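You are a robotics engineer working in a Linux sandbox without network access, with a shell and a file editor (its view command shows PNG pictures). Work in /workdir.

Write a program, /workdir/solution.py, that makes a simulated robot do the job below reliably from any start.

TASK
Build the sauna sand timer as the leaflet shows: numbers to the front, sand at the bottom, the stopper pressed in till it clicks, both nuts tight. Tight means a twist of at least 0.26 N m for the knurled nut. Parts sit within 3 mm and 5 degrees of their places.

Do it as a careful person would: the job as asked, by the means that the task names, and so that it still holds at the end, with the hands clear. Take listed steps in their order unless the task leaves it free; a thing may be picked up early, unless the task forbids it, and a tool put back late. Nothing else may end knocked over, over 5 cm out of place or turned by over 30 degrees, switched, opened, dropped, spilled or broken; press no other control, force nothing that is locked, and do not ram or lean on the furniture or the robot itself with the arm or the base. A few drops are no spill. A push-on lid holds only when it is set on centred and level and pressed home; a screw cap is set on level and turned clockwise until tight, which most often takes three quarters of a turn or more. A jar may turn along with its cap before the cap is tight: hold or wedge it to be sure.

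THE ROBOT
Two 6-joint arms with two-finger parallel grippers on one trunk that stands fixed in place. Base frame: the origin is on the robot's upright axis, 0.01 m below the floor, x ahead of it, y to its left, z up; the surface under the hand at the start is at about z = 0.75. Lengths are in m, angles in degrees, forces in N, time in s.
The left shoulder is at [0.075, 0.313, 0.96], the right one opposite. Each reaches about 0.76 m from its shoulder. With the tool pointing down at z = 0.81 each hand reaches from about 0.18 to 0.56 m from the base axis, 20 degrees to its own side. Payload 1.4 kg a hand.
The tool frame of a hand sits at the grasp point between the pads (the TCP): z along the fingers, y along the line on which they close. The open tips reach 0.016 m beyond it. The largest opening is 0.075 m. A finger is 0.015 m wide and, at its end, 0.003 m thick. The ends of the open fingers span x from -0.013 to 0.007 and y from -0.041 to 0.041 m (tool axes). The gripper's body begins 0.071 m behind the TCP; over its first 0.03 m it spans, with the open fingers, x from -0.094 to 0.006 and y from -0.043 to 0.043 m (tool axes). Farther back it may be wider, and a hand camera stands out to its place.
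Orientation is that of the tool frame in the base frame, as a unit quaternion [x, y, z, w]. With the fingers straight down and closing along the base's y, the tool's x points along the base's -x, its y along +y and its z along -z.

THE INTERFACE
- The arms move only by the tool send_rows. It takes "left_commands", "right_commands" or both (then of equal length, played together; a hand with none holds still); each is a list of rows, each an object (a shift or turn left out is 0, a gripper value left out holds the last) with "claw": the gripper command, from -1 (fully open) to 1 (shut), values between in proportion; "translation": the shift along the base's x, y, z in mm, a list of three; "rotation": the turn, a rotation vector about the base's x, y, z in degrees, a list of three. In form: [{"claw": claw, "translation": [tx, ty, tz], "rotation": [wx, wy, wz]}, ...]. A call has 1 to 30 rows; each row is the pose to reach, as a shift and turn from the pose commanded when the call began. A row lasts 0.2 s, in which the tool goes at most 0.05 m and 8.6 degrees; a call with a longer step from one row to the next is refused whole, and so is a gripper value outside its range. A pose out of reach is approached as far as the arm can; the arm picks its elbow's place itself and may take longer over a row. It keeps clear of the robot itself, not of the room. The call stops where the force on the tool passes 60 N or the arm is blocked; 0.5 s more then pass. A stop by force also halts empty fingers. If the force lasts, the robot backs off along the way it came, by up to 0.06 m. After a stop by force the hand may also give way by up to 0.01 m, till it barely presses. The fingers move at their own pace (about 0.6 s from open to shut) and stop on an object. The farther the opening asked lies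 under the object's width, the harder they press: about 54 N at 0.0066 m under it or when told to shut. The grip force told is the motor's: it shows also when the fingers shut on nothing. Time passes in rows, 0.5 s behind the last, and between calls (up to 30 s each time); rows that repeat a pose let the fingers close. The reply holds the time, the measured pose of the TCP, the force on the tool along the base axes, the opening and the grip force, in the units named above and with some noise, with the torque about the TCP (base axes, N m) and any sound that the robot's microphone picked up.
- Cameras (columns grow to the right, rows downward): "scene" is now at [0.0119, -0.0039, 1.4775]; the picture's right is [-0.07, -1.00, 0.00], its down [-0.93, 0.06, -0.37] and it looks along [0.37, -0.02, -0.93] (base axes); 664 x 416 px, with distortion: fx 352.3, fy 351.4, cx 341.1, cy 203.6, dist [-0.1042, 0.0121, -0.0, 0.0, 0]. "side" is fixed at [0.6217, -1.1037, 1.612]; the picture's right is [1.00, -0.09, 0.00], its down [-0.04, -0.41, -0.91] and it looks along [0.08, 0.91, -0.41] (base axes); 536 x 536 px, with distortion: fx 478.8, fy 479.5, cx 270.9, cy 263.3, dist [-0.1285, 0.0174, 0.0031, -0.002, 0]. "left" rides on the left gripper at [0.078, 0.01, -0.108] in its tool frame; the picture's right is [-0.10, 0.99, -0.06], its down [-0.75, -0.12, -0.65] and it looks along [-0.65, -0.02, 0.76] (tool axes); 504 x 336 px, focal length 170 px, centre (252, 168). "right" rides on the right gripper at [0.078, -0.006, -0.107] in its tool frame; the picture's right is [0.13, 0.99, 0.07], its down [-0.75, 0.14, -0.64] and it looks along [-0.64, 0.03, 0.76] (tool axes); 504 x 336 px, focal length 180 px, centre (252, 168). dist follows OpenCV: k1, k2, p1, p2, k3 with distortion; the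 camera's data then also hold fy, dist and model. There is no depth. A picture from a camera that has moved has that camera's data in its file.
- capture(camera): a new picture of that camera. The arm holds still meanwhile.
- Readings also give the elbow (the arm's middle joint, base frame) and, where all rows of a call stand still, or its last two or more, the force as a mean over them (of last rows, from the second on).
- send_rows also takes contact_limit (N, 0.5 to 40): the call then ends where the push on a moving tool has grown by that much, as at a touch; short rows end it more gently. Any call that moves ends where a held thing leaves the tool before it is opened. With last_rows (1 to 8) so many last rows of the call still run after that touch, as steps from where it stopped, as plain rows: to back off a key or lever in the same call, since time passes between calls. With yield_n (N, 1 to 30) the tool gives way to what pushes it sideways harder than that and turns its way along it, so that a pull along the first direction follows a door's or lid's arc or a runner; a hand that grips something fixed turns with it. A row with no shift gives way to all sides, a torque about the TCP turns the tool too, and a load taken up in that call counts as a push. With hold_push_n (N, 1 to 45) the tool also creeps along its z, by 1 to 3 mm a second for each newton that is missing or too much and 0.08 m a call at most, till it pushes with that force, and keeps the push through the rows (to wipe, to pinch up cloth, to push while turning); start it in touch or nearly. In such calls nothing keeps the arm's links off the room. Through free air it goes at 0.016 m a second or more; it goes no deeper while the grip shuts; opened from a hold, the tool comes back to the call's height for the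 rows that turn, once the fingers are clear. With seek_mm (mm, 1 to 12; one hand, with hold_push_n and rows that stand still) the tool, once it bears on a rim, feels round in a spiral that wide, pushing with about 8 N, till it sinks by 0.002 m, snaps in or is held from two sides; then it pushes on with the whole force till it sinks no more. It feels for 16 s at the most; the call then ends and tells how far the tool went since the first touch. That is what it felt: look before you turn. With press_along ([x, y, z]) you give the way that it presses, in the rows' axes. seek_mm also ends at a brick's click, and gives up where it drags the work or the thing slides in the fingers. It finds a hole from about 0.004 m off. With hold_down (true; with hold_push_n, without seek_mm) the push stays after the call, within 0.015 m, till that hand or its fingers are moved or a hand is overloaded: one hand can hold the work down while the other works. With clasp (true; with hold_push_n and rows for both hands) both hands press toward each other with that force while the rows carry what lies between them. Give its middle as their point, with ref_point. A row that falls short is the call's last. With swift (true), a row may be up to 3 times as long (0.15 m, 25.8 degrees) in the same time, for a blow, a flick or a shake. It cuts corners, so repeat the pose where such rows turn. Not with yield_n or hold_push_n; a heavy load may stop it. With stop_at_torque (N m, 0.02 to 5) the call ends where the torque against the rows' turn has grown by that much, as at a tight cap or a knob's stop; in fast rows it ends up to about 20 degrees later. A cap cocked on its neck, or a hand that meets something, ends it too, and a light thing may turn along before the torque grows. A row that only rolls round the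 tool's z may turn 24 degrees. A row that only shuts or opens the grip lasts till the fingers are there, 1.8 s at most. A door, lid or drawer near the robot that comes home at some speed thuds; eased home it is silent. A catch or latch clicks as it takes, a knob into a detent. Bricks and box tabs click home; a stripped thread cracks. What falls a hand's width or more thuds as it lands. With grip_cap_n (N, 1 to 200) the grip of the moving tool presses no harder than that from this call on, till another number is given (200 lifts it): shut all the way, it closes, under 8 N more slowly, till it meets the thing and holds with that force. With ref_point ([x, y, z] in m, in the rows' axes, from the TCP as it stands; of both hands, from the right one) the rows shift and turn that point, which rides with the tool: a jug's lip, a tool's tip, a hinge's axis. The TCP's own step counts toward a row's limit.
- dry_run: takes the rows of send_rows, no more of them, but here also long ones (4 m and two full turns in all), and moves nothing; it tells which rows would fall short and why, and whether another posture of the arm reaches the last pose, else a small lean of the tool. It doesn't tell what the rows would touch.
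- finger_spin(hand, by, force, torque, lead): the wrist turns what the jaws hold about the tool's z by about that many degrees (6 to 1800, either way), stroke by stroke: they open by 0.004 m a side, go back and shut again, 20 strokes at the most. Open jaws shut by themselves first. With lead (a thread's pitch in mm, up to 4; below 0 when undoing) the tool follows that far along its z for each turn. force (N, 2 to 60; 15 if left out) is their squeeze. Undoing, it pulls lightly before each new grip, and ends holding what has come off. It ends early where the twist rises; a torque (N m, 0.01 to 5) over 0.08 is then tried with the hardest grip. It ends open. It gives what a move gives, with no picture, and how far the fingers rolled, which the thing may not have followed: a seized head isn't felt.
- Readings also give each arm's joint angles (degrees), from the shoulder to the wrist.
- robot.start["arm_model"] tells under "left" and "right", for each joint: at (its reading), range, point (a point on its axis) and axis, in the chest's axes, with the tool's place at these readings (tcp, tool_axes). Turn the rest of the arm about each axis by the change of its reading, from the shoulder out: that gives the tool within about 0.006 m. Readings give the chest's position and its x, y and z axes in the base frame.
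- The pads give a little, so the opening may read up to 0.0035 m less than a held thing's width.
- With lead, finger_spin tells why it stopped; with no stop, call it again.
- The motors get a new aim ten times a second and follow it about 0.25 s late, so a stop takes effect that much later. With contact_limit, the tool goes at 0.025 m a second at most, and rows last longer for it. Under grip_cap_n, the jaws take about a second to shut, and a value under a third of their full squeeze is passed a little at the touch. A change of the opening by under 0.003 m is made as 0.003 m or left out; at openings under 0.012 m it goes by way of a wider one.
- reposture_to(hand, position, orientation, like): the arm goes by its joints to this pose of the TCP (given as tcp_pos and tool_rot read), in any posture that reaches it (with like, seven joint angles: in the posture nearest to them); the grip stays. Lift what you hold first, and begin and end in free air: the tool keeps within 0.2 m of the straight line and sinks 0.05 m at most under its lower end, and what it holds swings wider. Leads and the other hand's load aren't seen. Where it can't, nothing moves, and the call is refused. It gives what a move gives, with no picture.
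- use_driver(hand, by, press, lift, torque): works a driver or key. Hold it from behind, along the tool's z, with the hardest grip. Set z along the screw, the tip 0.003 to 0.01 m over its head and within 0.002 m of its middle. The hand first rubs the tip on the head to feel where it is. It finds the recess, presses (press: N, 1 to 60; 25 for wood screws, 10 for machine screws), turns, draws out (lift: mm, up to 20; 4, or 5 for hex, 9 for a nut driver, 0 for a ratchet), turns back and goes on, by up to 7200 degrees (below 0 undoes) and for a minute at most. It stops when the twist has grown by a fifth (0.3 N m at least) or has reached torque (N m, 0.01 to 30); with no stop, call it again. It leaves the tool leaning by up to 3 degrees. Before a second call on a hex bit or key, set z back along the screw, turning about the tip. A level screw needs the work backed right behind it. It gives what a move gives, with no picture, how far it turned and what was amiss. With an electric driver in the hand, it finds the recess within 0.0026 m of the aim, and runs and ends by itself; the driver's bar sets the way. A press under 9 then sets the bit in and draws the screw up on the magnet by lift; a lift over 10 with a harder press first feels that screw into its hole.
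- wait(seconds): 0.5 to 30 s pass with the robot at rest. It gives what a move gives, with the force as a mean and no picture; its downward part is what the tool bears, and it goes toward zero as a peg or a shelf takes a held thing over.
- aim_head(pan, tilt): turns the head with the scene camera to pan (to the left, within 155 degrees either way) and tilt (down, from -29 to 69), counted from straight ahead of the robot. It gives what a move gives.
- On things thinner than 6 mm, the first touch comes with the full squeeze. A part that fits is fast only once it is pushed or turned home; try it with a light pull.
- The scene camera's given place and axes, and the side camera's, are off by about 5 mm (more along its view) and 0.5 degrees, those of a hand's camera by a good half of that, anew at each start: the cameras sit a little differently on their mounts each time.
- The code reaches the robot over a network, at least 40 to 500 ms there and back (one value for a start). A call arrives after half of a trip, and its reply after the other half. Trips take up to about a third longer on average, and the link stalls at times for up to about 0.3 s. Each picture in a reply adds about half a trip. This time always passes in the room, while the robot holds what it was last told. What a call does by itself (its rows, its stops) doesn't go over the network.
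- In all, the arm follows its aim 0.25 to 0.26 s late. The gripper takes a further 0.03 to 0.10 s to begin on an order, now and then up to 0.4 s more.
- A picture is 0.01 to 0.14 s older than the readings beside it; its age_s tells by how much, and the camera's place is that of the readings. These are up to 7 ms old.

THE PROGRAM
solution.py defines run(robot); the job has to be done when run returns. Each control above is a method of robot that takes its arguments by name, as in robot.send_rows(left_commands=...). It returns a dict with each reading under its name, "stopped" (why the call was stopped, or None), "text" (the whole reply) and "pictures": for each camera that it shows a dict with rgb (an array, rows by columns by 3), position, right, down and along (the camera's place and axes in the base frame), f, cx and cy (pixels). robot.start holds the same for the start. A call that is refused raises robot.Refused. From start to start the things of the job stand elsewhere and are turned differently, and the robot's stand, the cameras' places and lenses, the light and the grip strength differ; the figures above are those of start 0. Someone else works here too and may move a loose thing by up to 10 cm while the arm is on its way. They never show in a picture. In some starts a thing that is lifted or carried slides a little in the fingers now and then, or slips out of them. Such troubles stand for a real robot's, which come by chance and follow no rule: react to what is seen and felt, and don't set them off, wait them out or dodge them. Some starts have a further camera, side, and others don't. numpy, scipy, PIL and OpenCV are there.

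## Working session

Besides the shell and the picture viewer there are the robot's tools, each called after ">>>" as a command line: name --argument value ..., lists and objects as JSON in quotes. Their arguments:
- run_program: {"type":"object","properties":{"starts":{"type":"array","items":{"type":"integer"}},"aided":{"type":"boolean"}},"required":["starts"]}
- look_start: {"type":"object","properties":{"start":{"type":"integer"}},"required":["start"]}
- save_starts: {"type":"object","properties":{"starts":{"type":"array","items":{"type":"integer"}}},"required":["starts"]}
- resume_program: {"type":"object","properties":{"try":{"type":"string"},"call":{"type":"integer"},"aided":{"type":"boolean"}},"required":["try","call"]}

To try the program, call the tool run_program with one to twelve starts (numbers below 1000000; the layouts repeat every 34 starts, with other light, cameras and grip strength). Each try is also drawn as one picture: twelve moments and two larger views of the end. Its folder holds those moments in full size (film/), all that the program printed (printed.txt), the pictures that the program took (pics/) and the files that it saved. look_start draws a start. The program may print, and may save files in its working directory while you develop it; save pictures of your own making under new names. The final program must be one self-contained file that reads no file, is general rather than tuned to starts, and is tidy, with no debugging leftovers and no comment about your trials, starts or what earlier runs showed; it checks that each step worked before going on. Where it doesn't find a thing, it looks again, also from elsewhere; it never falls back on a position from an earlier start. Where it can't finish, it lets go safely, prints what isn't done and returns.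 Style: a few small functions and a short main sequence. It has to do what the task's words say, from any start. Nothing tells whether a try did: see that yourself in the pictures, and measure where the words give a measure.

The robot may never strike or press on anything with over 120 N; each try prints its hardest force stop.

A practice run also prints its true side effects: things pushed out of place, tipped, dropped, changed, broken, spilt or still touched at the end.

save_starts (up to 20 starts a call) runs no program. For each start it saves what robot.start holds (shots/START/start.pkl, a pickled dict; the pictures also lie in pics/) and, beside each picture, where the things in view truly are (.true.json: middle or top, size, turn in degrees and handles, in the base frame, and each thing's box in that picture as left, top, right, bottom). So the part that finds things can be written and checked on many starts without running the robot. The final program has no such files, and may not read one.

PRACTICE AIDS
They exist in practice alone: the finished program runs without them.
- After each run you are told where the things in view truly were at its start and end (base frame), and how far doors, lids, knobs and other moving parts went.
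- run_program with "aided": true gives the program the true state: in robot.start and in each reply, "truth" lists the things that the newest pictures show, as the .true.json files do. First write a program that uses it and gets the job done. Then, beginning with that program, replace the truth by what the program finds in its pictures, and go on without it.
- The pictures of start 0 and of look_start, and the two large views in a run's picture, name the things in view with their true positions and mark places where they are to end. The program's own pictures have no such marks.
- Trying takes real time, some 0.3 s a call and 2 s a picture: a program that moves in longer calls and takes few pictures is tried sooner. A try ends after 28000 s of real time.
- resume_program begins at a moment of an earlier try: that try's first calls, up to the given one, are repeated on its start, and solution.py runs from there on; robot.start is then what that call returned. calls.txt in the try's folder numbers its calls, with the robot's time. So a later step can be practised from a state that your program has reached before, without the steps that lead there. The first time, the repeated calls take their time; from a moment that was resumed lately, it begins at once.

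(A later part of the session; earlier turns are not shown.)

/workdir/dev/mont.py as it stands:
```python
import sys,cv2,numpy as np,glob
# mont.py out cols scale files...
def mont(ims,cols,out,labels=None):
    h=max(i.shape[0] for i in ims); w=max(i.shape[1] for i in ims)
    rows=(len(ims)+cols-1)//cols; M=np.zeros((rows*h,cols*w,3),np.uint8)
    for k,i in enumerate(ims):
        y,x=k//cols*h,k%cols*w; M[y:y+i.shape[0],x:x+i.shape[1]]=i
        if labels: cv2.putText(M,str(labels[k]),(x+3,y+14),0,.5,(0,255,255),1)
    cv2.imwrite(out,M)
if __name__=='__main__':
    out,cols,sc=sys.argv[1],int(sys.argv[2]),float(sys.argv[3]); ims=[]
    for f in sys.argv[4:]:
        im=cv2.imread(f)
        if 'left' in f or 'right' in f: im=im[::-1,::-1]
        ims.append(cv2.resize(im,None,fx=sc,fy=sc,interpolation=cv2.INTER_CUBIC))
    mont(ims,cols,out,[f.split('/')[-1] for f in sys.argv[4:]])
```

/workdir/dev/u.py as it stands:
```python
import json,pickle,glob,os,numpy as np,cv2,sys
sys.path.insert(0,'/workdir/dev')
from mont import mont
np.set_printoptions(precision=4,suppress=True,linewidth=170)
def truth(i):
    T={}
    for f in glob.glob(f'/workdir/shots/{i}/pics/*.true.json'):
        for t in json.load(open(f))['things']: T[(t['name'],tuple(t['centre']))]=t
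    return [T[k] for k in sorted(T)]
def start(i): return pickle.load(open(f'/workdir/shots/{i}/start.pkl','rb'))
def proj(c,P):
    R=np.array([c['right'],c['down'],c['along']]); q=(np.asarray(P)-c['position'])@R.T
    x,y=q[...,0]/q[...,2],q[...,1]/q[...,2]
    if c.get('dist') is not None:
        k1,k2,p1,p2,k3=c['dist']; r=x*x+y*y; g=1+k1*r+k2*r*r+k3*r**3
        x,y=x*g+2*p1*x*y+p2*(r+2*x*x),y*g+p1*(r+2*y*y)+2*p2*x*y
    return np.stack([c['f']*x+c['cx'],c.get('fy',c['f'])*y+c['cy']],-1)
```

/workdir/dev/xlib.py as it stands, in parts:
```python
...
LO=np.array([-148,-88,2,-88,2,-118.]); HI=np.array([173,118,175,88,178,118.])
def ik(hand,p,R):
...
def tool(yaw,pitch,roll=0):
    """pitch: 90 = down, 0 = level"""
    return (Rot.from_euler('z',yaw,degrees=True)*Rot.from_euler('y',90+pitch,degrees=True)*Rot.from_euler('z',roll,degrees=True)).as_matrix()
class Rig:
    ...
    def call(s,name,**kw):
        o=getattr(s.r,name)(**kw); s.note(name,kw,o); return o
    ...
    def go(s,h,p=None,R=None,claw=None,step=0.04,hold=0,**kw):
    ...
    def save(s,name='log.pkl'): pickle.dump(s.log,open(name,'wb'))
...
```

```bash
cd /workdir; cat runs/006*/out.txt
```

```text
arr 0.0 [ 0.2   0.57 -0.42  0.44  0.25  0.15] [ 0.2 -0.8 -1.7]
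same 0.0 [ 0.2   0.57 -0.42  0.44  0.25  0.15] [ 0.2 -0.8 -1.7]
same 0.0 [ 0.2   0.57 -0.42  0.44  0.25  0.15] [ 0.2 -0.8 -1.7]
same 0.0 [ 0.2   0.57 -0.42  0.44  0.25  0.15] [ 0.2 -0.8 -1.7]
same10 0.0 [ 0.2   0.57 -0.42  0.44  0.25  0.15] [ 0.2 -0.8 -1.7]
x 1.0 [ 0.15  0.37 -0.22  0.43  0.21  0.11] [ 0.4 -0.3 -1.8]
x 2.0 [ 0.19  0.27 -0.2   0.65  0.24  0.16] [ 0.4 -0.3 -1.8]
x 3.0 [ 0.24 -0.05  0.18  0.45  0.27  0.18] [ 0.4 -0.3 -1.8]
x 4.0 [ 0.27 -0.06  0.1   0.69  0.29  0.21] [ 0.8 -0.3 -1.7]
x 5.0 [ 0.26 -0.29  0.31  0.7   0.28  0.21] [ 0.8  0.  -1.7]
x 6.0 [ 0.2  -0.39  0.5   0.62  0.25  0.16] [ 1.4  0.4 -2.1]
x 5.0 [ 0.16 -0.18  0.3   0.61  0.22  0.13] [ 1.4  0.4 -2.1]
x 4.0 [0.15 0.02 0.09 0.62 0.22 0.13] [ 1.3  0.2 -2. ]
x 3.0 [ 0.11  0.23 -0.11  0.61  0.19  0.09] [ 1.3  0.2 -2. ]
x 2.0 [ 0.08  0.42 -0.31  0.62  0.17  0.07] [ 1.2  0.1 -1.9]
x 1.0 [ 0.26  0.52 -0.39  0.56  0.24  0.09] [ 0.5 -1.  -1.9]
x 0.0 [-0.03  0.75 -0.64  0.63  0.1  -0.01] [ 0.8  0.3 -1.8]
x -1.0 [ 0.01  0.76 -0.74  0.57  0.27  0.07] [ 0.4  0.3 -1.1]
x -2.0 [ 0.02  0.76 -0.56  0.38  0.13  0.01] [-0.7 -0.1 -1.9]
y 1.0 [ 0.12  0.34 -0.23  0.48  0.2   0.08] [-0.7  0.9 -1.6]
y 2.0 [ 0.2   0.41 -0.29  0.47  0.25  0.15] [-0.5  1.4 -1.6]
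y 3.0 [ 0.39  0.46 -0.34  0.45  0.37  0.29] [-0.5  1.4 -1.6]
y 4.0 [ 0.26  0.49 -0.35  0.43  0.29  0.19] [-0.2  3.  -1.7]
y 5.0 [ 0.16  0.62 -0.46  0.43  0.23  0.11] [ 0.5  4.4 -1.7]
y 6.0 [ 0.21  0.58 -0.43  0.43  0.26  0.15] [ 0.3  5.2 -1.7]
y 5.0 [ 0.1   0.55 -0.41  0.44  0.19  0.06] [ 0.3  4.8 -1.7]
y 4.0 [ 0.04  0.54 -0.35  0.4   0.15  0.02] [ 0.3  4.1 -1.9]
y 3.0 [-0.05  0.47 -0.29  0.41  0.09 -0.05] [ 0.1  3.6 -1.9]
y 2.0 [-0.24  0.42 -0.33  0.51 -0.17 -0.27] [ 0.   3.3 -1.5]
y 1.0 [-0.41  0.37 -0.28  0.53 -0.28 -0.39] [ 0.   3.2 -1.5]
y 0.0 [-0.31  0.31 -0.19  0.49 -0.41 -0.49] [-0.5  1.4 -1.7]
y -1.0 [-0.15  0.27 -0.14  0.48 -0.3  -0.36] [-0.9 -0.4 -1.7]
y -2.0 [-0.25  0.22 -0.07  0.47 -0.37 -0.44] [-1.  -0.8 -1.8]
z 1.0 [-0.04  0.31  0.06  0.21 -0.3  -0.14] [-0.9 -0.3 -1.7]
z 2.0 [-0.05  0.33  0.24  0.03 -0.2  -0.19] [-0.8  0.1 -1.6]
z 3.0 [-0.07  0.33  0.47 -0.2  -0.22 -0.2 ] [-0.8  0.2 -1.6]
z 4.0 [-0.02  0.34  0.65 -0.4  -0.29 -0.12] [-0.9 -0.4 -1.4]
z 5.0 [-0.05  0.37  0.62 -0.4  -0.31 -0.14] [-0.7 -0.3 -0.4]
z 6.0 [ 0.03  0.35  0.64 -0.41 -0.26 -0.08] [-0.9 -0.7  0.6]
z 5.0 [-0.08  0.41  0.14  0.03 -0.33 -0.17] [-0.4 -0.2  1.5]
z 4.0 [ 0.13  0.3   0.02  0.15 -0.08 -0.04] [-0.7 -0.9  1.7]
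z 3.0 [-0.03  0.39 -0.32  0.48 -0.35 -0.26] [-0.4 -0.5  1.7]
z 2.0 [ 0.06  0.33 -0.47  0.61 -0.12 -0.1 ] [-0.4 -0.6  1.7]
z 1.0 [-0.04  0.38 -0.65  0.72 -0.19 -0.19] [ 0.1 -0.2  1.4]
z 0.0 [ 0.08  0.32 -0.73  0.74 -0.11 -0.1 ] [ 0.1 -0.8  1.2]
z -1.0 [ 0.03  0.28 -0.71  0.77 -0.14 -0.14] [ 0.  -0.5  0.3]
z -2.0 [-0.05  0.27 -0.66  0.83 -0.16 -0.09] [-0.3  0.  -1.1]
big 1.5 [-0.2  -0.44 -0.48 -0.54 -0.17 -0.41] [ -8.4  -3.3 -15. ]
back 0.0 [ 0.36  0.53  1.08 -0.17  0.29  0.32] [-3.7 -0.8 -9.9]
dith 0.0 [ 0.16  0.14  0.16  0.04  0.2  -0.01] [-0.8 -0.3 -2. ]
big -1.5 [0.6  0.87 0.49 0.7  0.64 0.5 ] [ 7.2  2.5 12.4]
back 0.0 [-0.01 -0.58 -0.49 -0.66 -0.11 -0.12] [ 3.7 -1.1  8.3]
dith 0.0 [ 0.04  0.04 -0.   -0.08 -0.07 -0.04] [ 0.2 -0.5 -0.1]
big 1.5 [-0.2  -0.4  -0.12 -0.51 -0.25 -0.13] [-10.1  -3.3 -17.6]
back 0.0 [0.12 0.86 0.69 0.49 0.22 0.49] [ -4.1   0.5 -10.7]
dith 0.0 [-0.07  0.15 -0.08  0.25 -0.13  0.  ] [-0.5  0.2 -0.9]
big -1.5 [0.47 0.65 0.62 0.28 0.46 0.42] [ 8.1  2.7 13.9]
back 0.0 [-0.29 -0.23 -0.99 -0.5  -0.34 -0.44] [ 5.6 -0.1  9. ]
dith 0.0 [ 0.18  0.18 -0.01 -0.18  0.19 -0.12] [ 0.7 -0.7 -0.7]
```

```bash
cd /workdir; python3 - <<'E'
import sys; sys.path.insert(0,'dev')
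from u import *
ims=[];L=[]
for i in range(36):
    d=start(i); s=f'{i}: '
    for h in('left','right','scene'):
        g=cv2.cvtColor(d['pictures'][h]['rgb'],cv2.COLOR_RGB2GRAY).astype(np.float32)
        def gm(sig):
            b=cv2.GaussianBlur(g,(0,0),sig); return np.hypot(cv2.Sobel(b,-1,1,0),cv2.Sobel(b,-1,0,1))
        a,b=gm(.5),gm(2); m=b>np.percentile(b,98)
        n=np.median(np.abs(g-cv2.GaussianBlur(g,(0,0),1.5)))
        s+=f'{np.percentile(a[m]/b[m],80):.2f}/{n:.1f} '
    print(s,end=' | ' if i%4<3 else '\n')
for i in (2,3,6,7,11,13,16,17,18,20,21,24):
    ims.append(start(i)['pictures']['left']['rgb'][::-1,::-1,::-1]);L.append(i)
mont(ims,3,'pics/a.png',L)
E
```

```text
0: 1.99/2.2 2.33/1.9 2.49/2.2  | 1: 1.93/1.5 2.89/1.9 2.54/1.6  | 2: 2.39/2.3 1.96/2.0 2.43/1.9  | 3: 2.70/3.0 1.93/1.4 2.37/2.4 
4: 2.21/1.6 2.23/1.5 2.45/2.1  | 5: 2.11/2.4 2.53/1.9 2.40/2.0  | 6: 2.31/1.9 2.65/1.8 2.31/2.2  | 7: 2.10/2.0 2.78/3.2 2.25/1.9 
8: 2.23/1.6 2.88/2.2 2.23/1.7  | 9: 2.71/2.9 1.99/1.1 2.26/2.4  | 10: 1.80/1.7 2.26/1.9 2.26/2.2  | 11: 2.69/2.7 2.05/1.6 2.37/1.8 
12: 2.09/1.7 2.43/1.7 2.51/2.5  | 13: 2.05/1.5 2.39/2.2 2.28/2.5  | 14: 2.36/2.3 1.95/1.3 2.20/1.7  | 15: 2.24/1.6 2.40/1.9 2.43/1.5 
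16: 2.76/2.8 2.43/2.5 2.34/2.2  | 17: 2.45/2.0 2.81/2.0 2.47/2.4  | 18: 2.23/2.3 2.48/2.2 2.26/2.4  | 19: 1.99/2.4 2.39/2.2 2.38/2.4 
20: 2.38/1.9 2.06/1.4 2.17/1.2  | 21: 2.11/1.9 2.73/2.2 2.35/2.4  | 22: 2.76/2.7 2.41/2.0 2.34/2.1  | 23: 2.34/2.4 2.56/2.0 2.31/1.9 
24: 2.56/2.0 2.49/2.4 2.48/1.7  | 25: 2.41/2.6 2.55/2.0 2.45/2.3  | 26: 2.93/2.5 2.70/1.9 2.38/1.8  | 27: 2.46/1.8 2.52/1.5 2.28/1.6 
28: 2.34/2.6 1.99/1.6 2.15/2.4  | 29: 2.67/2.7 2.24/1.6 2.54/1.3  | 30: 2.51/1.9 2.46/1.4 2.29/1.4  | 31: 2.64/2.8 2.29/1.5 2.21/2.4 
32: 2.66/2.6 2.37/2.1 2.51/1.9  | 33: 2.51/2.2 2.65/2.3 2.45/2.9  | 34: 1.96/2.2 2.65/1.7 2.59/2.4  | 35: 2.83/2.9 2.39/1.7 2.23/1.9 
```

View /workdir/pics/a.png

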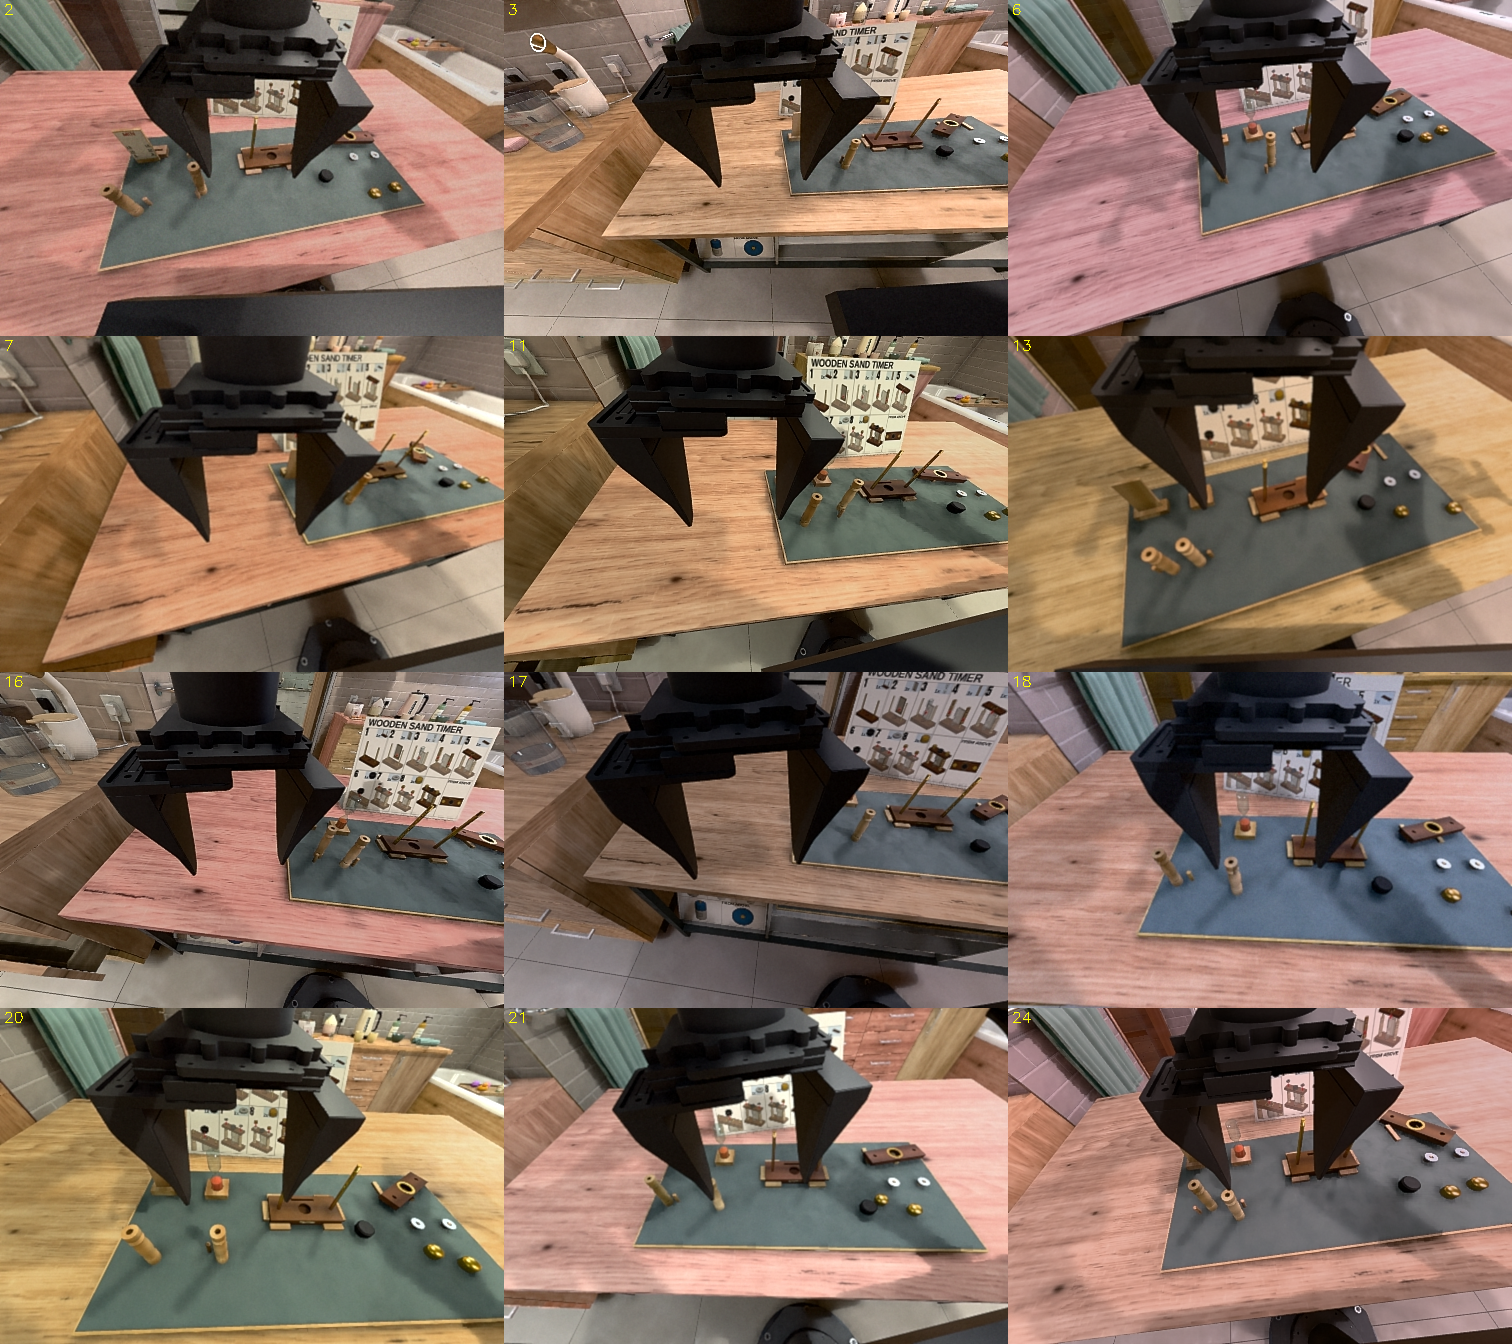

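```bash
cd /workdir; python3 - <<'E'
import sys; sys.path.insert(0,'dev')
from u import *
from collections import defaultdict
D=defaultdict(list)
for i in range(36):
    T=truth(i); b=[t for t in T if t['name']=='sand timer kit board']
    if not b: continue
    b=b[0]; k=b['size'][0]/.72; a=np.radians(b['yaw']); R=np.array([[np.cos(a),np.sin(a)],[-np.sin(a),np.cos(a)]])
    for t in T:
        D[t['name']].append([*(R@(np.array(t['centre'][:2])-b['centre'][:2]))/k*1000,(t['foot_top_z'][0]-b['foot_top_z'][0])/k*1000,*(np.array(t['size'])/k*1000),(t['yaw']-b['yaw']+90)%180-90])
np.set_printoptions(precision=1)
for n,v in D.items():
    v=np.array(v); print(n,len(v),'med',np.median(v,0),'mean size',v[:,3:6].mean(0),'\n    min',v.min(0)[[0,1,2,6]],'max',v.max(0)[[0,1,2,6]])
print(np.array(D['minute scale'])[:,[0,1,2,6]].T)
print(np.array(D['timer washer'])[:,[0,1]].T)
E
cat > dev/x3.py <<'E'
def run(robot):
    g=Rig(robot); t0=time.time()
    try:
        g.go('left',[.33,.45,.98],tool(0,70)); g.go('right',[.33,-.45,.98],tool(0,70))
        g.call('aim_head',pan=7,tilt=58); o=g.call('capture',camera='scene')
        T={}
        for t in o['truth']: T.setdefault(t['name'],[]).append(t)
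        B=np.array(T['timer base'][0]['centre']); z0=T['timer base'][0]['foot_top_z'][0]; B[2]=z0
        def at(n,i=0): return np.array(T[n][i]['centre'][:2]+[z0])
        def look(h,p,yaw,pitch,roll=0,cap=True,claw=None):
            R=tool(yaw,pitch,roll); q=ik(h,np.array(p),R)
            if q is None or (q<LO+1).any() or (q>HI-1).any(): print('skip',h,p,yaw,pitch); return
            o=g.go(h,p,R,hold=1 if claw is None else 4,claw=claw)
            if cap: g.call('capture',camera=h)
        L='left'
        look(L,B+[-.12,.25,.22],0,75)
        for c in(-.5,0,.5,1,-1): look(L,B+[-.12,.25,.22],0,75,claw=c)
        look(L,B+[-.12,.12,.22],-30,75)
        look(L,at('minute scale')+[-.02,0,.14],0,65)
        look(L,at('minute scale')+[0,0,.125],-35,60)
        look(L,at('sand glass')+[0,0,.14],-30,60)
        look(L,at('sand glass')+[0,0,.14],25,60)
        look(L,at('sand glass')+[-.02,0,.14],0,70)
        for i in (0,1):
            look(L,at('spindle',i)+[0,0,.15],0,60,cap=False)
            look(L,at('spindle',i)+[0.02,0,.13],0,40)
            look(L,at('spindle',i)+[0.0,0,.12],-30,50)
            look(L,at('spindle',i)+[0,0,.15],0,60,cap=False)
        look(L,B+[-.08,.05,.2],-40,60)
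        look(L,B+[0,.05,.18],-50,60)
        look(L,B+[0,0,.18],-10,70)
        look(L,B+[0,.05,.18],0,30)
        look(L,B+[-.08,0,.18],0,60)
        look(L,B+[-.06,0,.1],0,60)
        look(L,B+[-.06,0,.06],-20,45)
        look(L,B+[-.1,0,.2],-20,60)
        look(L,B+[-.1,-.15,.18],-50,55)
        look(L,[.33,.45,.98],0,70)
        L='right'
        look(L,B+[-.12,-.25,.22],0,75)
        look(L,B+[-.08,-.08,.2],40,60)
        look(L,B+[0,-.05,.18],50,60)
        look(L,B+[0,0,.18],20,55)
        look(L,B+[0,-.05,.18],30,30)
        look(L,B+[-.08,0,.18],20,60)
        look(L,B+[-.06,0,.09],10,55)
        look(L,B+[-.06,-.05,.07],50,55)
        look(L,at('rubber stopper')+[0,0,.06],30,60)
        look(L,at('rubber stopper')+[0.02,0,.05],10,40)
        look(L,at('timer crossbar')+[-.03,-.02,.07],0,60)
        look(L,at('timer crossbar')+[0.02,0,.06],20,70)
        look(L,at('timer washer')+[0,0,.05],20,80)
        look(L,at('timer washer',1)+[0.04,0,.055],0,45)
        look(L,at('knurled nut')+[0.03,0,.05],20,40)
        look(L,at('knurled nut',1)+[0.03,0,.05],0,80)
        look(L,[.33,-.45,.98],0,70)
        print(time.time()-t0)
    finally: g.save()
E
cat dev/xlib.py dev/x3.py > solution.py
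```

```text
knurled nut 40 med [258.3 -82.9  11.9  26.1  26.1  18.1  -0.5] mean size [26.  26.  18.1] 
    min [ 193.2 -126.6   11.3  -88. ] max [331.1 -40.4  12.6  82. ]
minute scale 20 med [-299.7   90.1   14.    50.1    5.2  105.9    0. ] mean size [ 50.    5.2 106. ] 
    min [-324.4   64.6   11.3  -10. ] max [-280.4  112.    14.7    9. ]
rubber stopper 20 med [153.9 -55.9  11.9  34.2  34.2  23.   17. ] mean size [34.1 34.1 22.9] 
    min [ 88.9 -72.2  11.3 -85. ] max [184.9 -12.3  12.6  86. ]
sand glass 20 med [-190.    90.2   14.    26.1   26.1  116.2   23.5] mean size [ 26.   26.  116.1] 
    min [-191.2   87.8   13.2  -61. ] max [-188.7   92.3   14.7   84. ]
sand timer kit board 20 med [  0.    0.    0.  720.  319.9  42.    0. ] mean size [720.  319.9  42. ] 
    min [0. 0. 0. 0.] max [0. 0. 0. 0.]
spindle 40 med [-238.1  -53.4   11.9   21.1   21.1  100.1  -20.5] mean size [ 21.  21. 100.] 
    min [-319.1  -72.1   11.3  -88. ] max [-165.2  -23.7   12.6   82. ]
timer base 20 med [  0.1  32.9  11.9 150.1  61.9 146.4   0. ] mean size [150.   61.9 146.4] 
    min [-1.  32.2 11.3  0. ] max [ 0.6 33.9 12.6  0. ]
timer crossbar 20 med [237.1  94.5  20.  150.1  44.1  14.   13.5] mean size [150.   44.1  14. ] 
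    min [217.4  74.3  12.2 -55. ] max [273.5 113.1  20.7  46. ]
timer washer 40 med [274.6  -0.7  20.   22.3  22.3   4.2   2.5] mean size [22.3 22.3  4.2] 
    min [238.2  -2.9  19.3 -28. ] max [311.6   3.3  20.7  28. ]
timer leaflet 4 med [-46.  323.7   0.  424.7 195.2 268.   -1.5] mean size [430.7 197.9 271.7] 
    min [-77.3 296.1   0.   -2. ] max [ 86.8 332.5   0.    2. ]
[[-307.3 -301.  -324.4 -307.4 -299.5 -299.6 -298.9 -300.1 -280.4 -300.4 -300.2 -292.9 -300.6 -299.8 -301.2 -299.2 -299.4 -293.2 -299.  -299. ]
 [  64.6   85.9   69.2   65.7   91.9   94.1   93.5   91.5  112.    89.    89.1   66.9   89.4   91.3   88.    91.8   90.9   69.6   91.7   90.9]
 [  11.3   14.    11.8   12.5   13.6   14.4   14.1   14.    11.6   14.2   14.1   11.6   13.2   14.    14.7   13.9   14.4   11.5   14.5   14. ]
 [   1.     0.    -1.    -7.     0.     0.     0.     0.     1.     0.     0.   -10.     0.    -1.     2.     0.     0.     9.     0.     0. ]]
[[241.2 310.4 311.  238.7 240.6 309.7 239.7 310.  310.4 239.2 241.2 309.3 308.9 238.2 308.5 240.7 308.4 240.6 310.4 240.4 310.8 239.3 310.5 240.3 240.7 309.7 311.
  240.  308.  239.8 311.6 240.8 241.2 308.6 310.2 239.7 309.6 239.5 239.8 310.3]
 [  3.3   0.5   2.3   1.6   1.3   2.2  -2.1  -0.9  -1.5   1.   -1.8  -2.   -2.2  -0.9  -0.7   0.1  -1.9  -2.2   2.7   3.3   1.4  -0.5  -2.9  -1.6  -0.    2.   -2.2
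   -1.    2.5   3.1   0.2  -1.4  -1.8  -0.7  -2.8  -1.4  -0.1   0.3  -2.   -2.4]]
```

>>> run_program --starts '[26,29]' --aided true

```text
start 26: the program crashed; ended at 6 s after 4 calls; force stops 0; side effects: none; picture: runs/007_start26/film.png
truly, at the start (base frame, m): minute scale middle [0.508, 0.339, 0.8], turned 90.0 degrees; sand glass middle [0.509, 0.237, 0.805], turned -90.0 degrees; spindle middle [0.381, 0.311, 0.795], turned 44.0 degrees; spindle middle [0.363, 0.227, 0.795], turned 43.0 degrees; timer crossbar middle [0.533, -0.174, 0.763], turned -109.0 degrees; timer washer middle [0.431, -0.164, 0.758], turned -105.0 degrees; timer washer middle [0.431, -0.23, 0.758], turned -103.0 degrees; rubber stopper middle [0.368, -0.111, 0.759], turned 149.0 degrees; knurled nut middle [0.354, -0.16, 0.757], turned 168.0 degrees; knurled nut middle [0.37, -0.23, 0.757], turned 158.0 degrees; timer base middle [0.458, 0.059, 0.817], turned -89.0 degrees; sand timer kit board middle [0.428, 0.059, 0.757], turned -89.0 degrees; timer leaflet middle [0.736, 0.117, 0.87], turned -91.0 degrees
truly, at the end (base frame, m): minute scale middle [0.508, 0.339, 0.8], turned 90.0 degrees; sand glass middle [0.509, 0.237, 0.805], turned -90.0 degrees; spindle middle [0.381, 0.311, 0.795], turned 44.0 degrees; spindle middle [0.363, 0.227, 0.795], turned 43.0 degrees; timer crossbar middle [0.533, -0.174, 0.763], turned -109.0 degrees; timer washer middle [0.431, -0.164, 0.758], turned -105.0 degrees; timer washer middle [0.431, -0.23, 0.758], turned -103.0 degrees; rubber stopper middle [0.368, -0.111, 0.759], turned 149.0 degrees; knurled nut middle [0.354, -0.16, 0.757], turned 168.0 degrees; knurled nut middle [0.37, -0.23, 0.757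], turned 158.0 degrees
Traceback (most recent call last):
  File "solution.py", line 61, in run
    B=np.array(T['timer base'][0]['centre']); z0=T['timer base'][0]['foot_top_z'][0]; B[2]=z0
               ~^^^^^^^^^^^^^^
KeyError: 'timer base'

start 29: the program crashed; ended at 5 s after 4 calls; force stops 0; side effects: none; picture: runs/007_start29/film.png
truly, at the start (base frame, m): minute scale middle [0.56, 0.296, 0.799], turned -93.0 degrees; sand glass middle [0.553, 0.194, 0.804], turned 150.0 degrees; spindle middle [0.422, 0.316, 0.794], turned 42.0 degrees; spindle middle [0.404, 0.207, 0.794], turned 136.0 degrees; timer crossbar middle [0.545, -0.206, 0.762], turned -60.0 degrees; timer washer middle [0.447, -0.202, 0.757], turned -79.0 degrees; timer washer middle [0.445, -0.268, 0.757], turned 115.0 degrees; rubber stopper middle [0.418, -0.076, 0.759], turned 150.0 degrees; knurled nut middle [0.362, -0.173, 0.756], turned -134.0 degrees; knurled nut middle [0.326, -0.28, 0.756], turned 142.0 degrees; timer base middle [0.49, 0.02, 0.816], turned -93.0 degrees; sand timer kit board middle [0.46, 0.022, 0.756], turned -93.0 degrees
truly, at the end (base frame, m): minute scale middle [0.56, 0.296, 0.799], turned -93.0 degrees; sand glass middle [0.553, 0.194, 0.804], turned 150.0 degrees; spindle middle [0.422, 0.316, 0.794], turned 42.0 degrees; spindle middle [0.404, 0.207, 0.794], turned 136.0 degrees; timer crossbar middle [0.545, -0.206, 0.762], turned -60.0 degrees; timer washer middle [0.447, -0.202, 0.757], turned -79.0 degrees; timer washer middle [0.445, -0.268, 0.757], turned 115.0 degrees; rubber stopper middle [0.418, -0.076, 0.759], turned 150.0 degrees; knurled nut middle [0.362, -0.173, 0.756], turned -134.0 degrees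; knurled nut middle [0.326, -0.28, 0.756], turned 142.0 degrees
Traceback (most recent call last):
  File "solution.py", line 61, in run
    B=np.array(T['timer base'][0]['centre']); z0=T['timer base'][0]['foot_top_z'][0]; B[2]=z0
               ~^^^^^^^^^^^^^^
KeyError: 'timer base'
```

```bash
cd /workdir; ls runs
```

```text
003_start34
004_start34
005_start34
006_start34
007_start26
007_start29
```

```bash
cd /workdir; sed -i "s/for t in o\['truth'\]/for t in robot.start['truth']/" dev/x3.py; cat dev/xlib.py dev/x3.py > solution.py
```

```text
(no output)
```

>>> run_program --starts '[26,29]' --aided true

```text
start 26: the program ran to its end; ended at 116 s after 94 calls; force stops 0; side effects: none; picture: runs/008_start26/film.png
truly, at the start (base frame, m): minute scale middle [0.508, 0.339, 0.8], turned 90.0 degrees; sand glass middle [0.509, 0.237, 0.805], turned -90.0 degrees; spindle middle [0.381, 0.311, 0.795], turned 44.0 degrees; spindle middle [0.363, 0.227, 0.795], turned 43.0 degrees; timer crossbar middle [0.533, -0.174, 0.763], turned -109.0 degrees; timer washer middle [0.431, -0.164, 0.758], turned -105.0 degrees; timer washer middle [0.431, -0.23, 0.758], turned -103.0 degrees; rubber stopper middle [0.368, -0.111, 0.759], turned 149.0 degrees; knurled nut middle [0.354, -0.16, 0.757], turned 168.0 degrees; knurled nut middle [0.37, -0.23, 0.757], turned 158.0 degrees; timer base middle [0.458, 0.059, 0.817], turned -89.0 degrees; sand timer kit board middle [0.428, 0.059, 0.757], turned -89.0 degrees; timer leaflet middle [0.736, 0.117, 0.87], turned -91.0 degrees
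truly, at the end (base frame, m): minute scale middle [0.508, 0.339, 0.8], turned 90.0 degrees; sand glass middle [0.509, 0.237, 0.805], turned -90.0 degrees; spindle middle [0.381, 0.311, 0.795], turned 44.0 degrees; spindle middle [0.363, 0.227, 0.795], turned 43.0 degrees; timer crossbar middle [0.533, -0.174, 0.763], turned -109.0 degrees; timer washer middle [0.431, -0.164, 0.758], turned -105.0 degrees; timer washer middle [0.431, -0.23, 0.758], turned -103.0 degrees; rubber stopper middle [0.341, -0.025, 0.759], turned 154.0 degrees; knurled nut middle [0.354, -0.16, 0.757], turned 168.0 degrees; knurled nut middle [0.37, -0.23, 0.757], turned 158.0 degrees
103.66063809394836

start 29: the program ran to its end; ended at 90 s after 94 calls; force stops 0; side effects: none; picture: runs/008_start29/film.png
truly, at the start (base frame, m): minute scale middle [0.56, 0.296, 0.799], turned -93.0 degrees; sand glass middle [0.553, 0.194, 0.804], turned 150.0 degrees; spindle middle [0.422, 0.316, 0.794], turned 42.0 degrees; spindle middle [0.404, 0.207, 0.794], turned 136.0 degrees; timer crossbar middle [0.545, -0.206, 0.762], turned -60.0 degrees; timer washer middle [0.447, -0.202, 0.757], turned -79.0 degrees; timer washer middle [0.445, -0.268, 0.757], turned 115.0 degrees; rubber stopper middle [0.418, -0.076, 0.759], turned 150.0 degrees; knurled nut middle [0.362, -0.173, 0.756], turned -134.0 degrees; knurled nut middle [0.326, -0.28, 0.756], turned 142.0 degrees; timer base middle [0.49, 0.02, 0.816], turned -93.0 degrees; sand timer kit board middle [0.46, 0.022, 0.756], turned -93.0 degrees
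truly, at the end (base frame, m): minute scale middle [0.56, 0.296, 0.799], turned -93.0 degrees; sand glass middle [0.553, 0.194, 0.804], turned 150.0 degrees; spindle middle [0.422, 0.316, 0.794], turned 42.0 degrees; spindle middle [0.404, 0.207, 0.794], turned 136.0 degrees; timer crossbar middle [0.545, -0.206, 0.762], turned -60.0 degrees; timer washer middle [0.447, -0.202, 0.757], turned -79.0 degrees; timer washer middle [0.445, -0.268, 0.757], turned 115.0 degrees; rubber stopper middle [0.418, -0.076, 0.759], turned 150.0 degrees; knurled nut middle [0.362, -0.173, 0.756], turned -134.0 degrees; knurled nut middle [0.326, -0.28, 0.756], turned 142.0 degrees
85.93042755126953
```

```bash
cd /workdir; ls runs; python3 dev/mont.py pics/a.png 6 0.5 $(ls runs/008_start26/pics/*.png | grep -v -e /000 -e scene)
```

```text
003_start34
004_start34
005_start34
006_start34
007_start26
007_start29
008_start26
008_start29
```

View /workdir/pics/a.png

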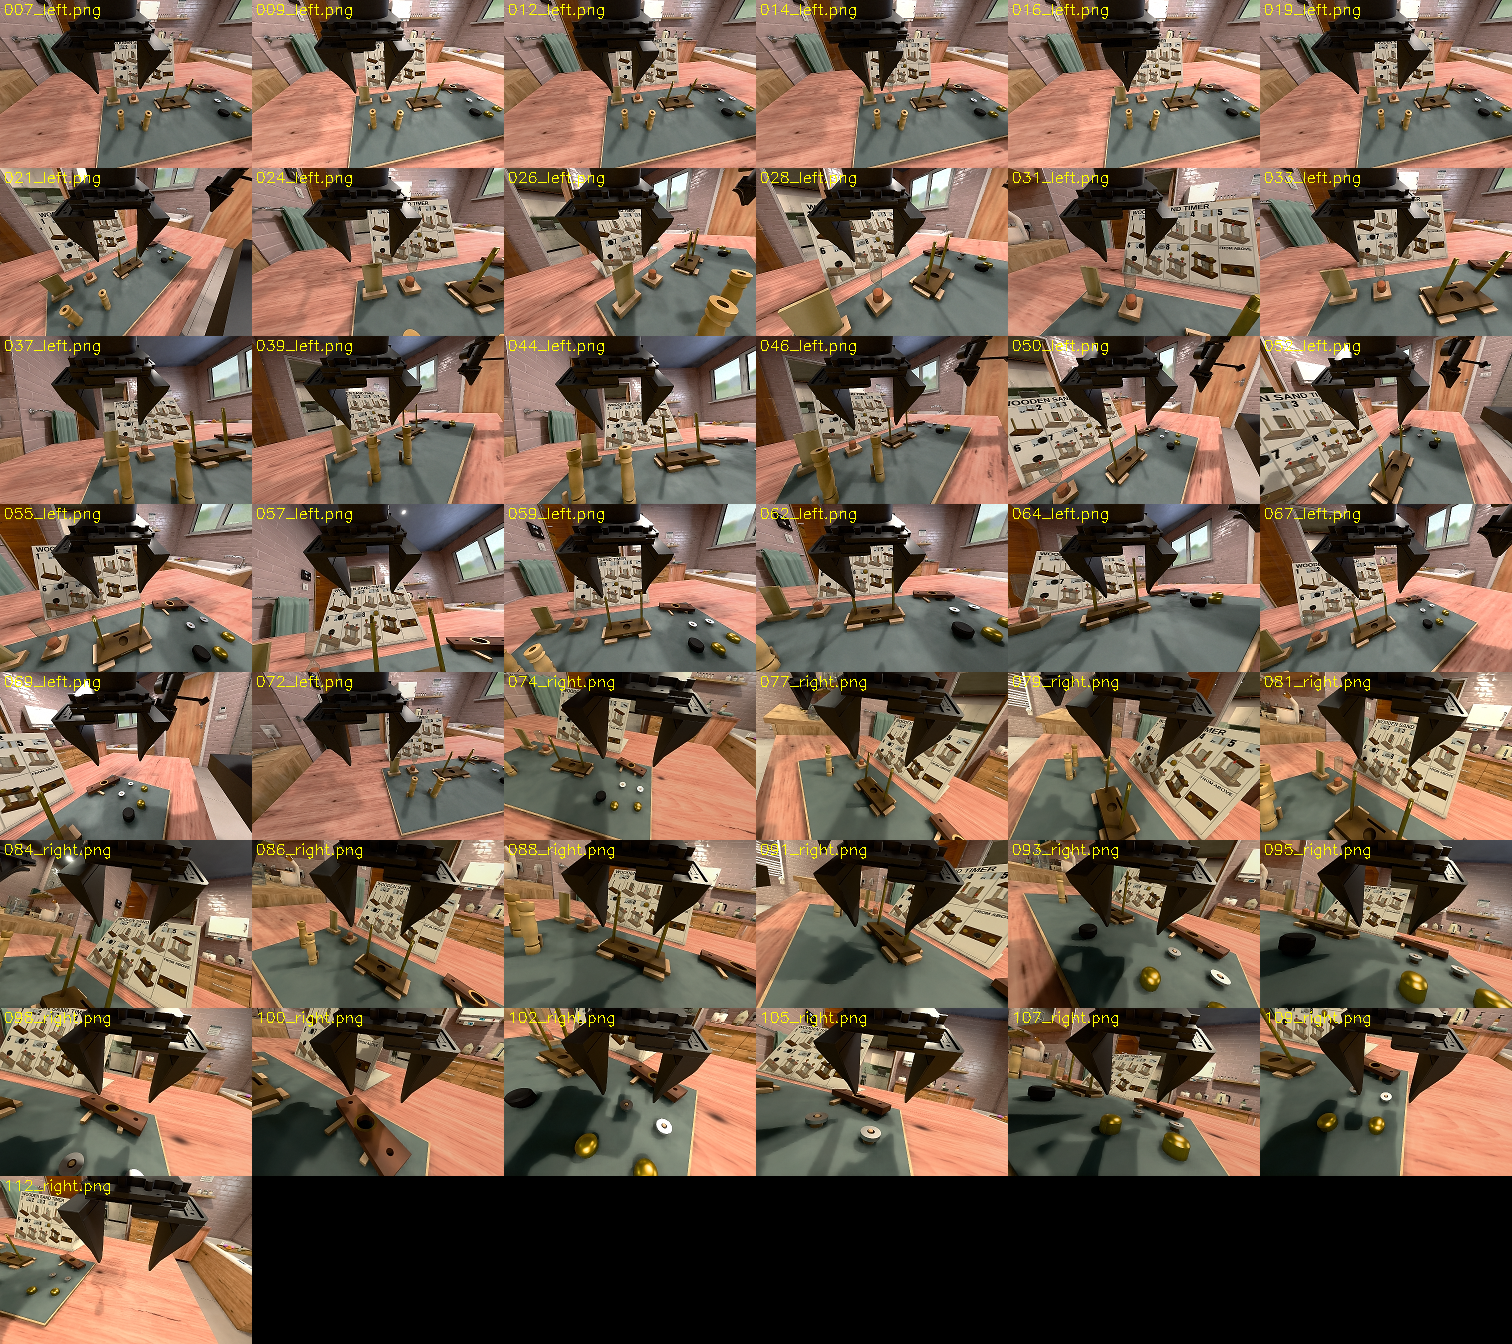

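```bash
cd /workdir; cat >> dev/u.py <<'E'
def crop(f,x,y,w,h,s):
    im=cv2.imread(f) if isinstance(f,str) else f
    if isinstance(f,str) and ('left' in f or 'right' in f): im=im[::-1,::-1]
    M=np.array([[s,0,-s*x],[0,s,-s*y]],float)
    return cv2.warpAffine(np.ascontiguousarray(im),M,(int(w*s),int(h*s)),flags=cv2.INTER_CUBIC)
E
python3 - <<'E'
import sys; sys.path.insert(0,'dev')
from u import *
P='runs/008_start26/pics/'
g=lambda im:(255*(im/255.)**.7).astype(np.uint8)
ims=[crop(P+'055_left.png',160,190,166,146,3),crop(P+'052_left.png',185,160,166,166,3),crop(P+'064_left.png',135,90,166,166,3),
crop(P+'026_left.png',190,150,166,166,3),crop(P+'039_left.png',215,180,125,125,4),crop(P+'031_left.png',130,170,125,125,4),
crop(P+'100_right.png',140,165,166,166,3),crop(P+'105_right.png',170,150,166,166,3),crop(P+'037_left.png',210,190,166,146,3)]
mont([g(i) for i in ims],3,'pics/a.png')
E
```

```text
(no output)
```

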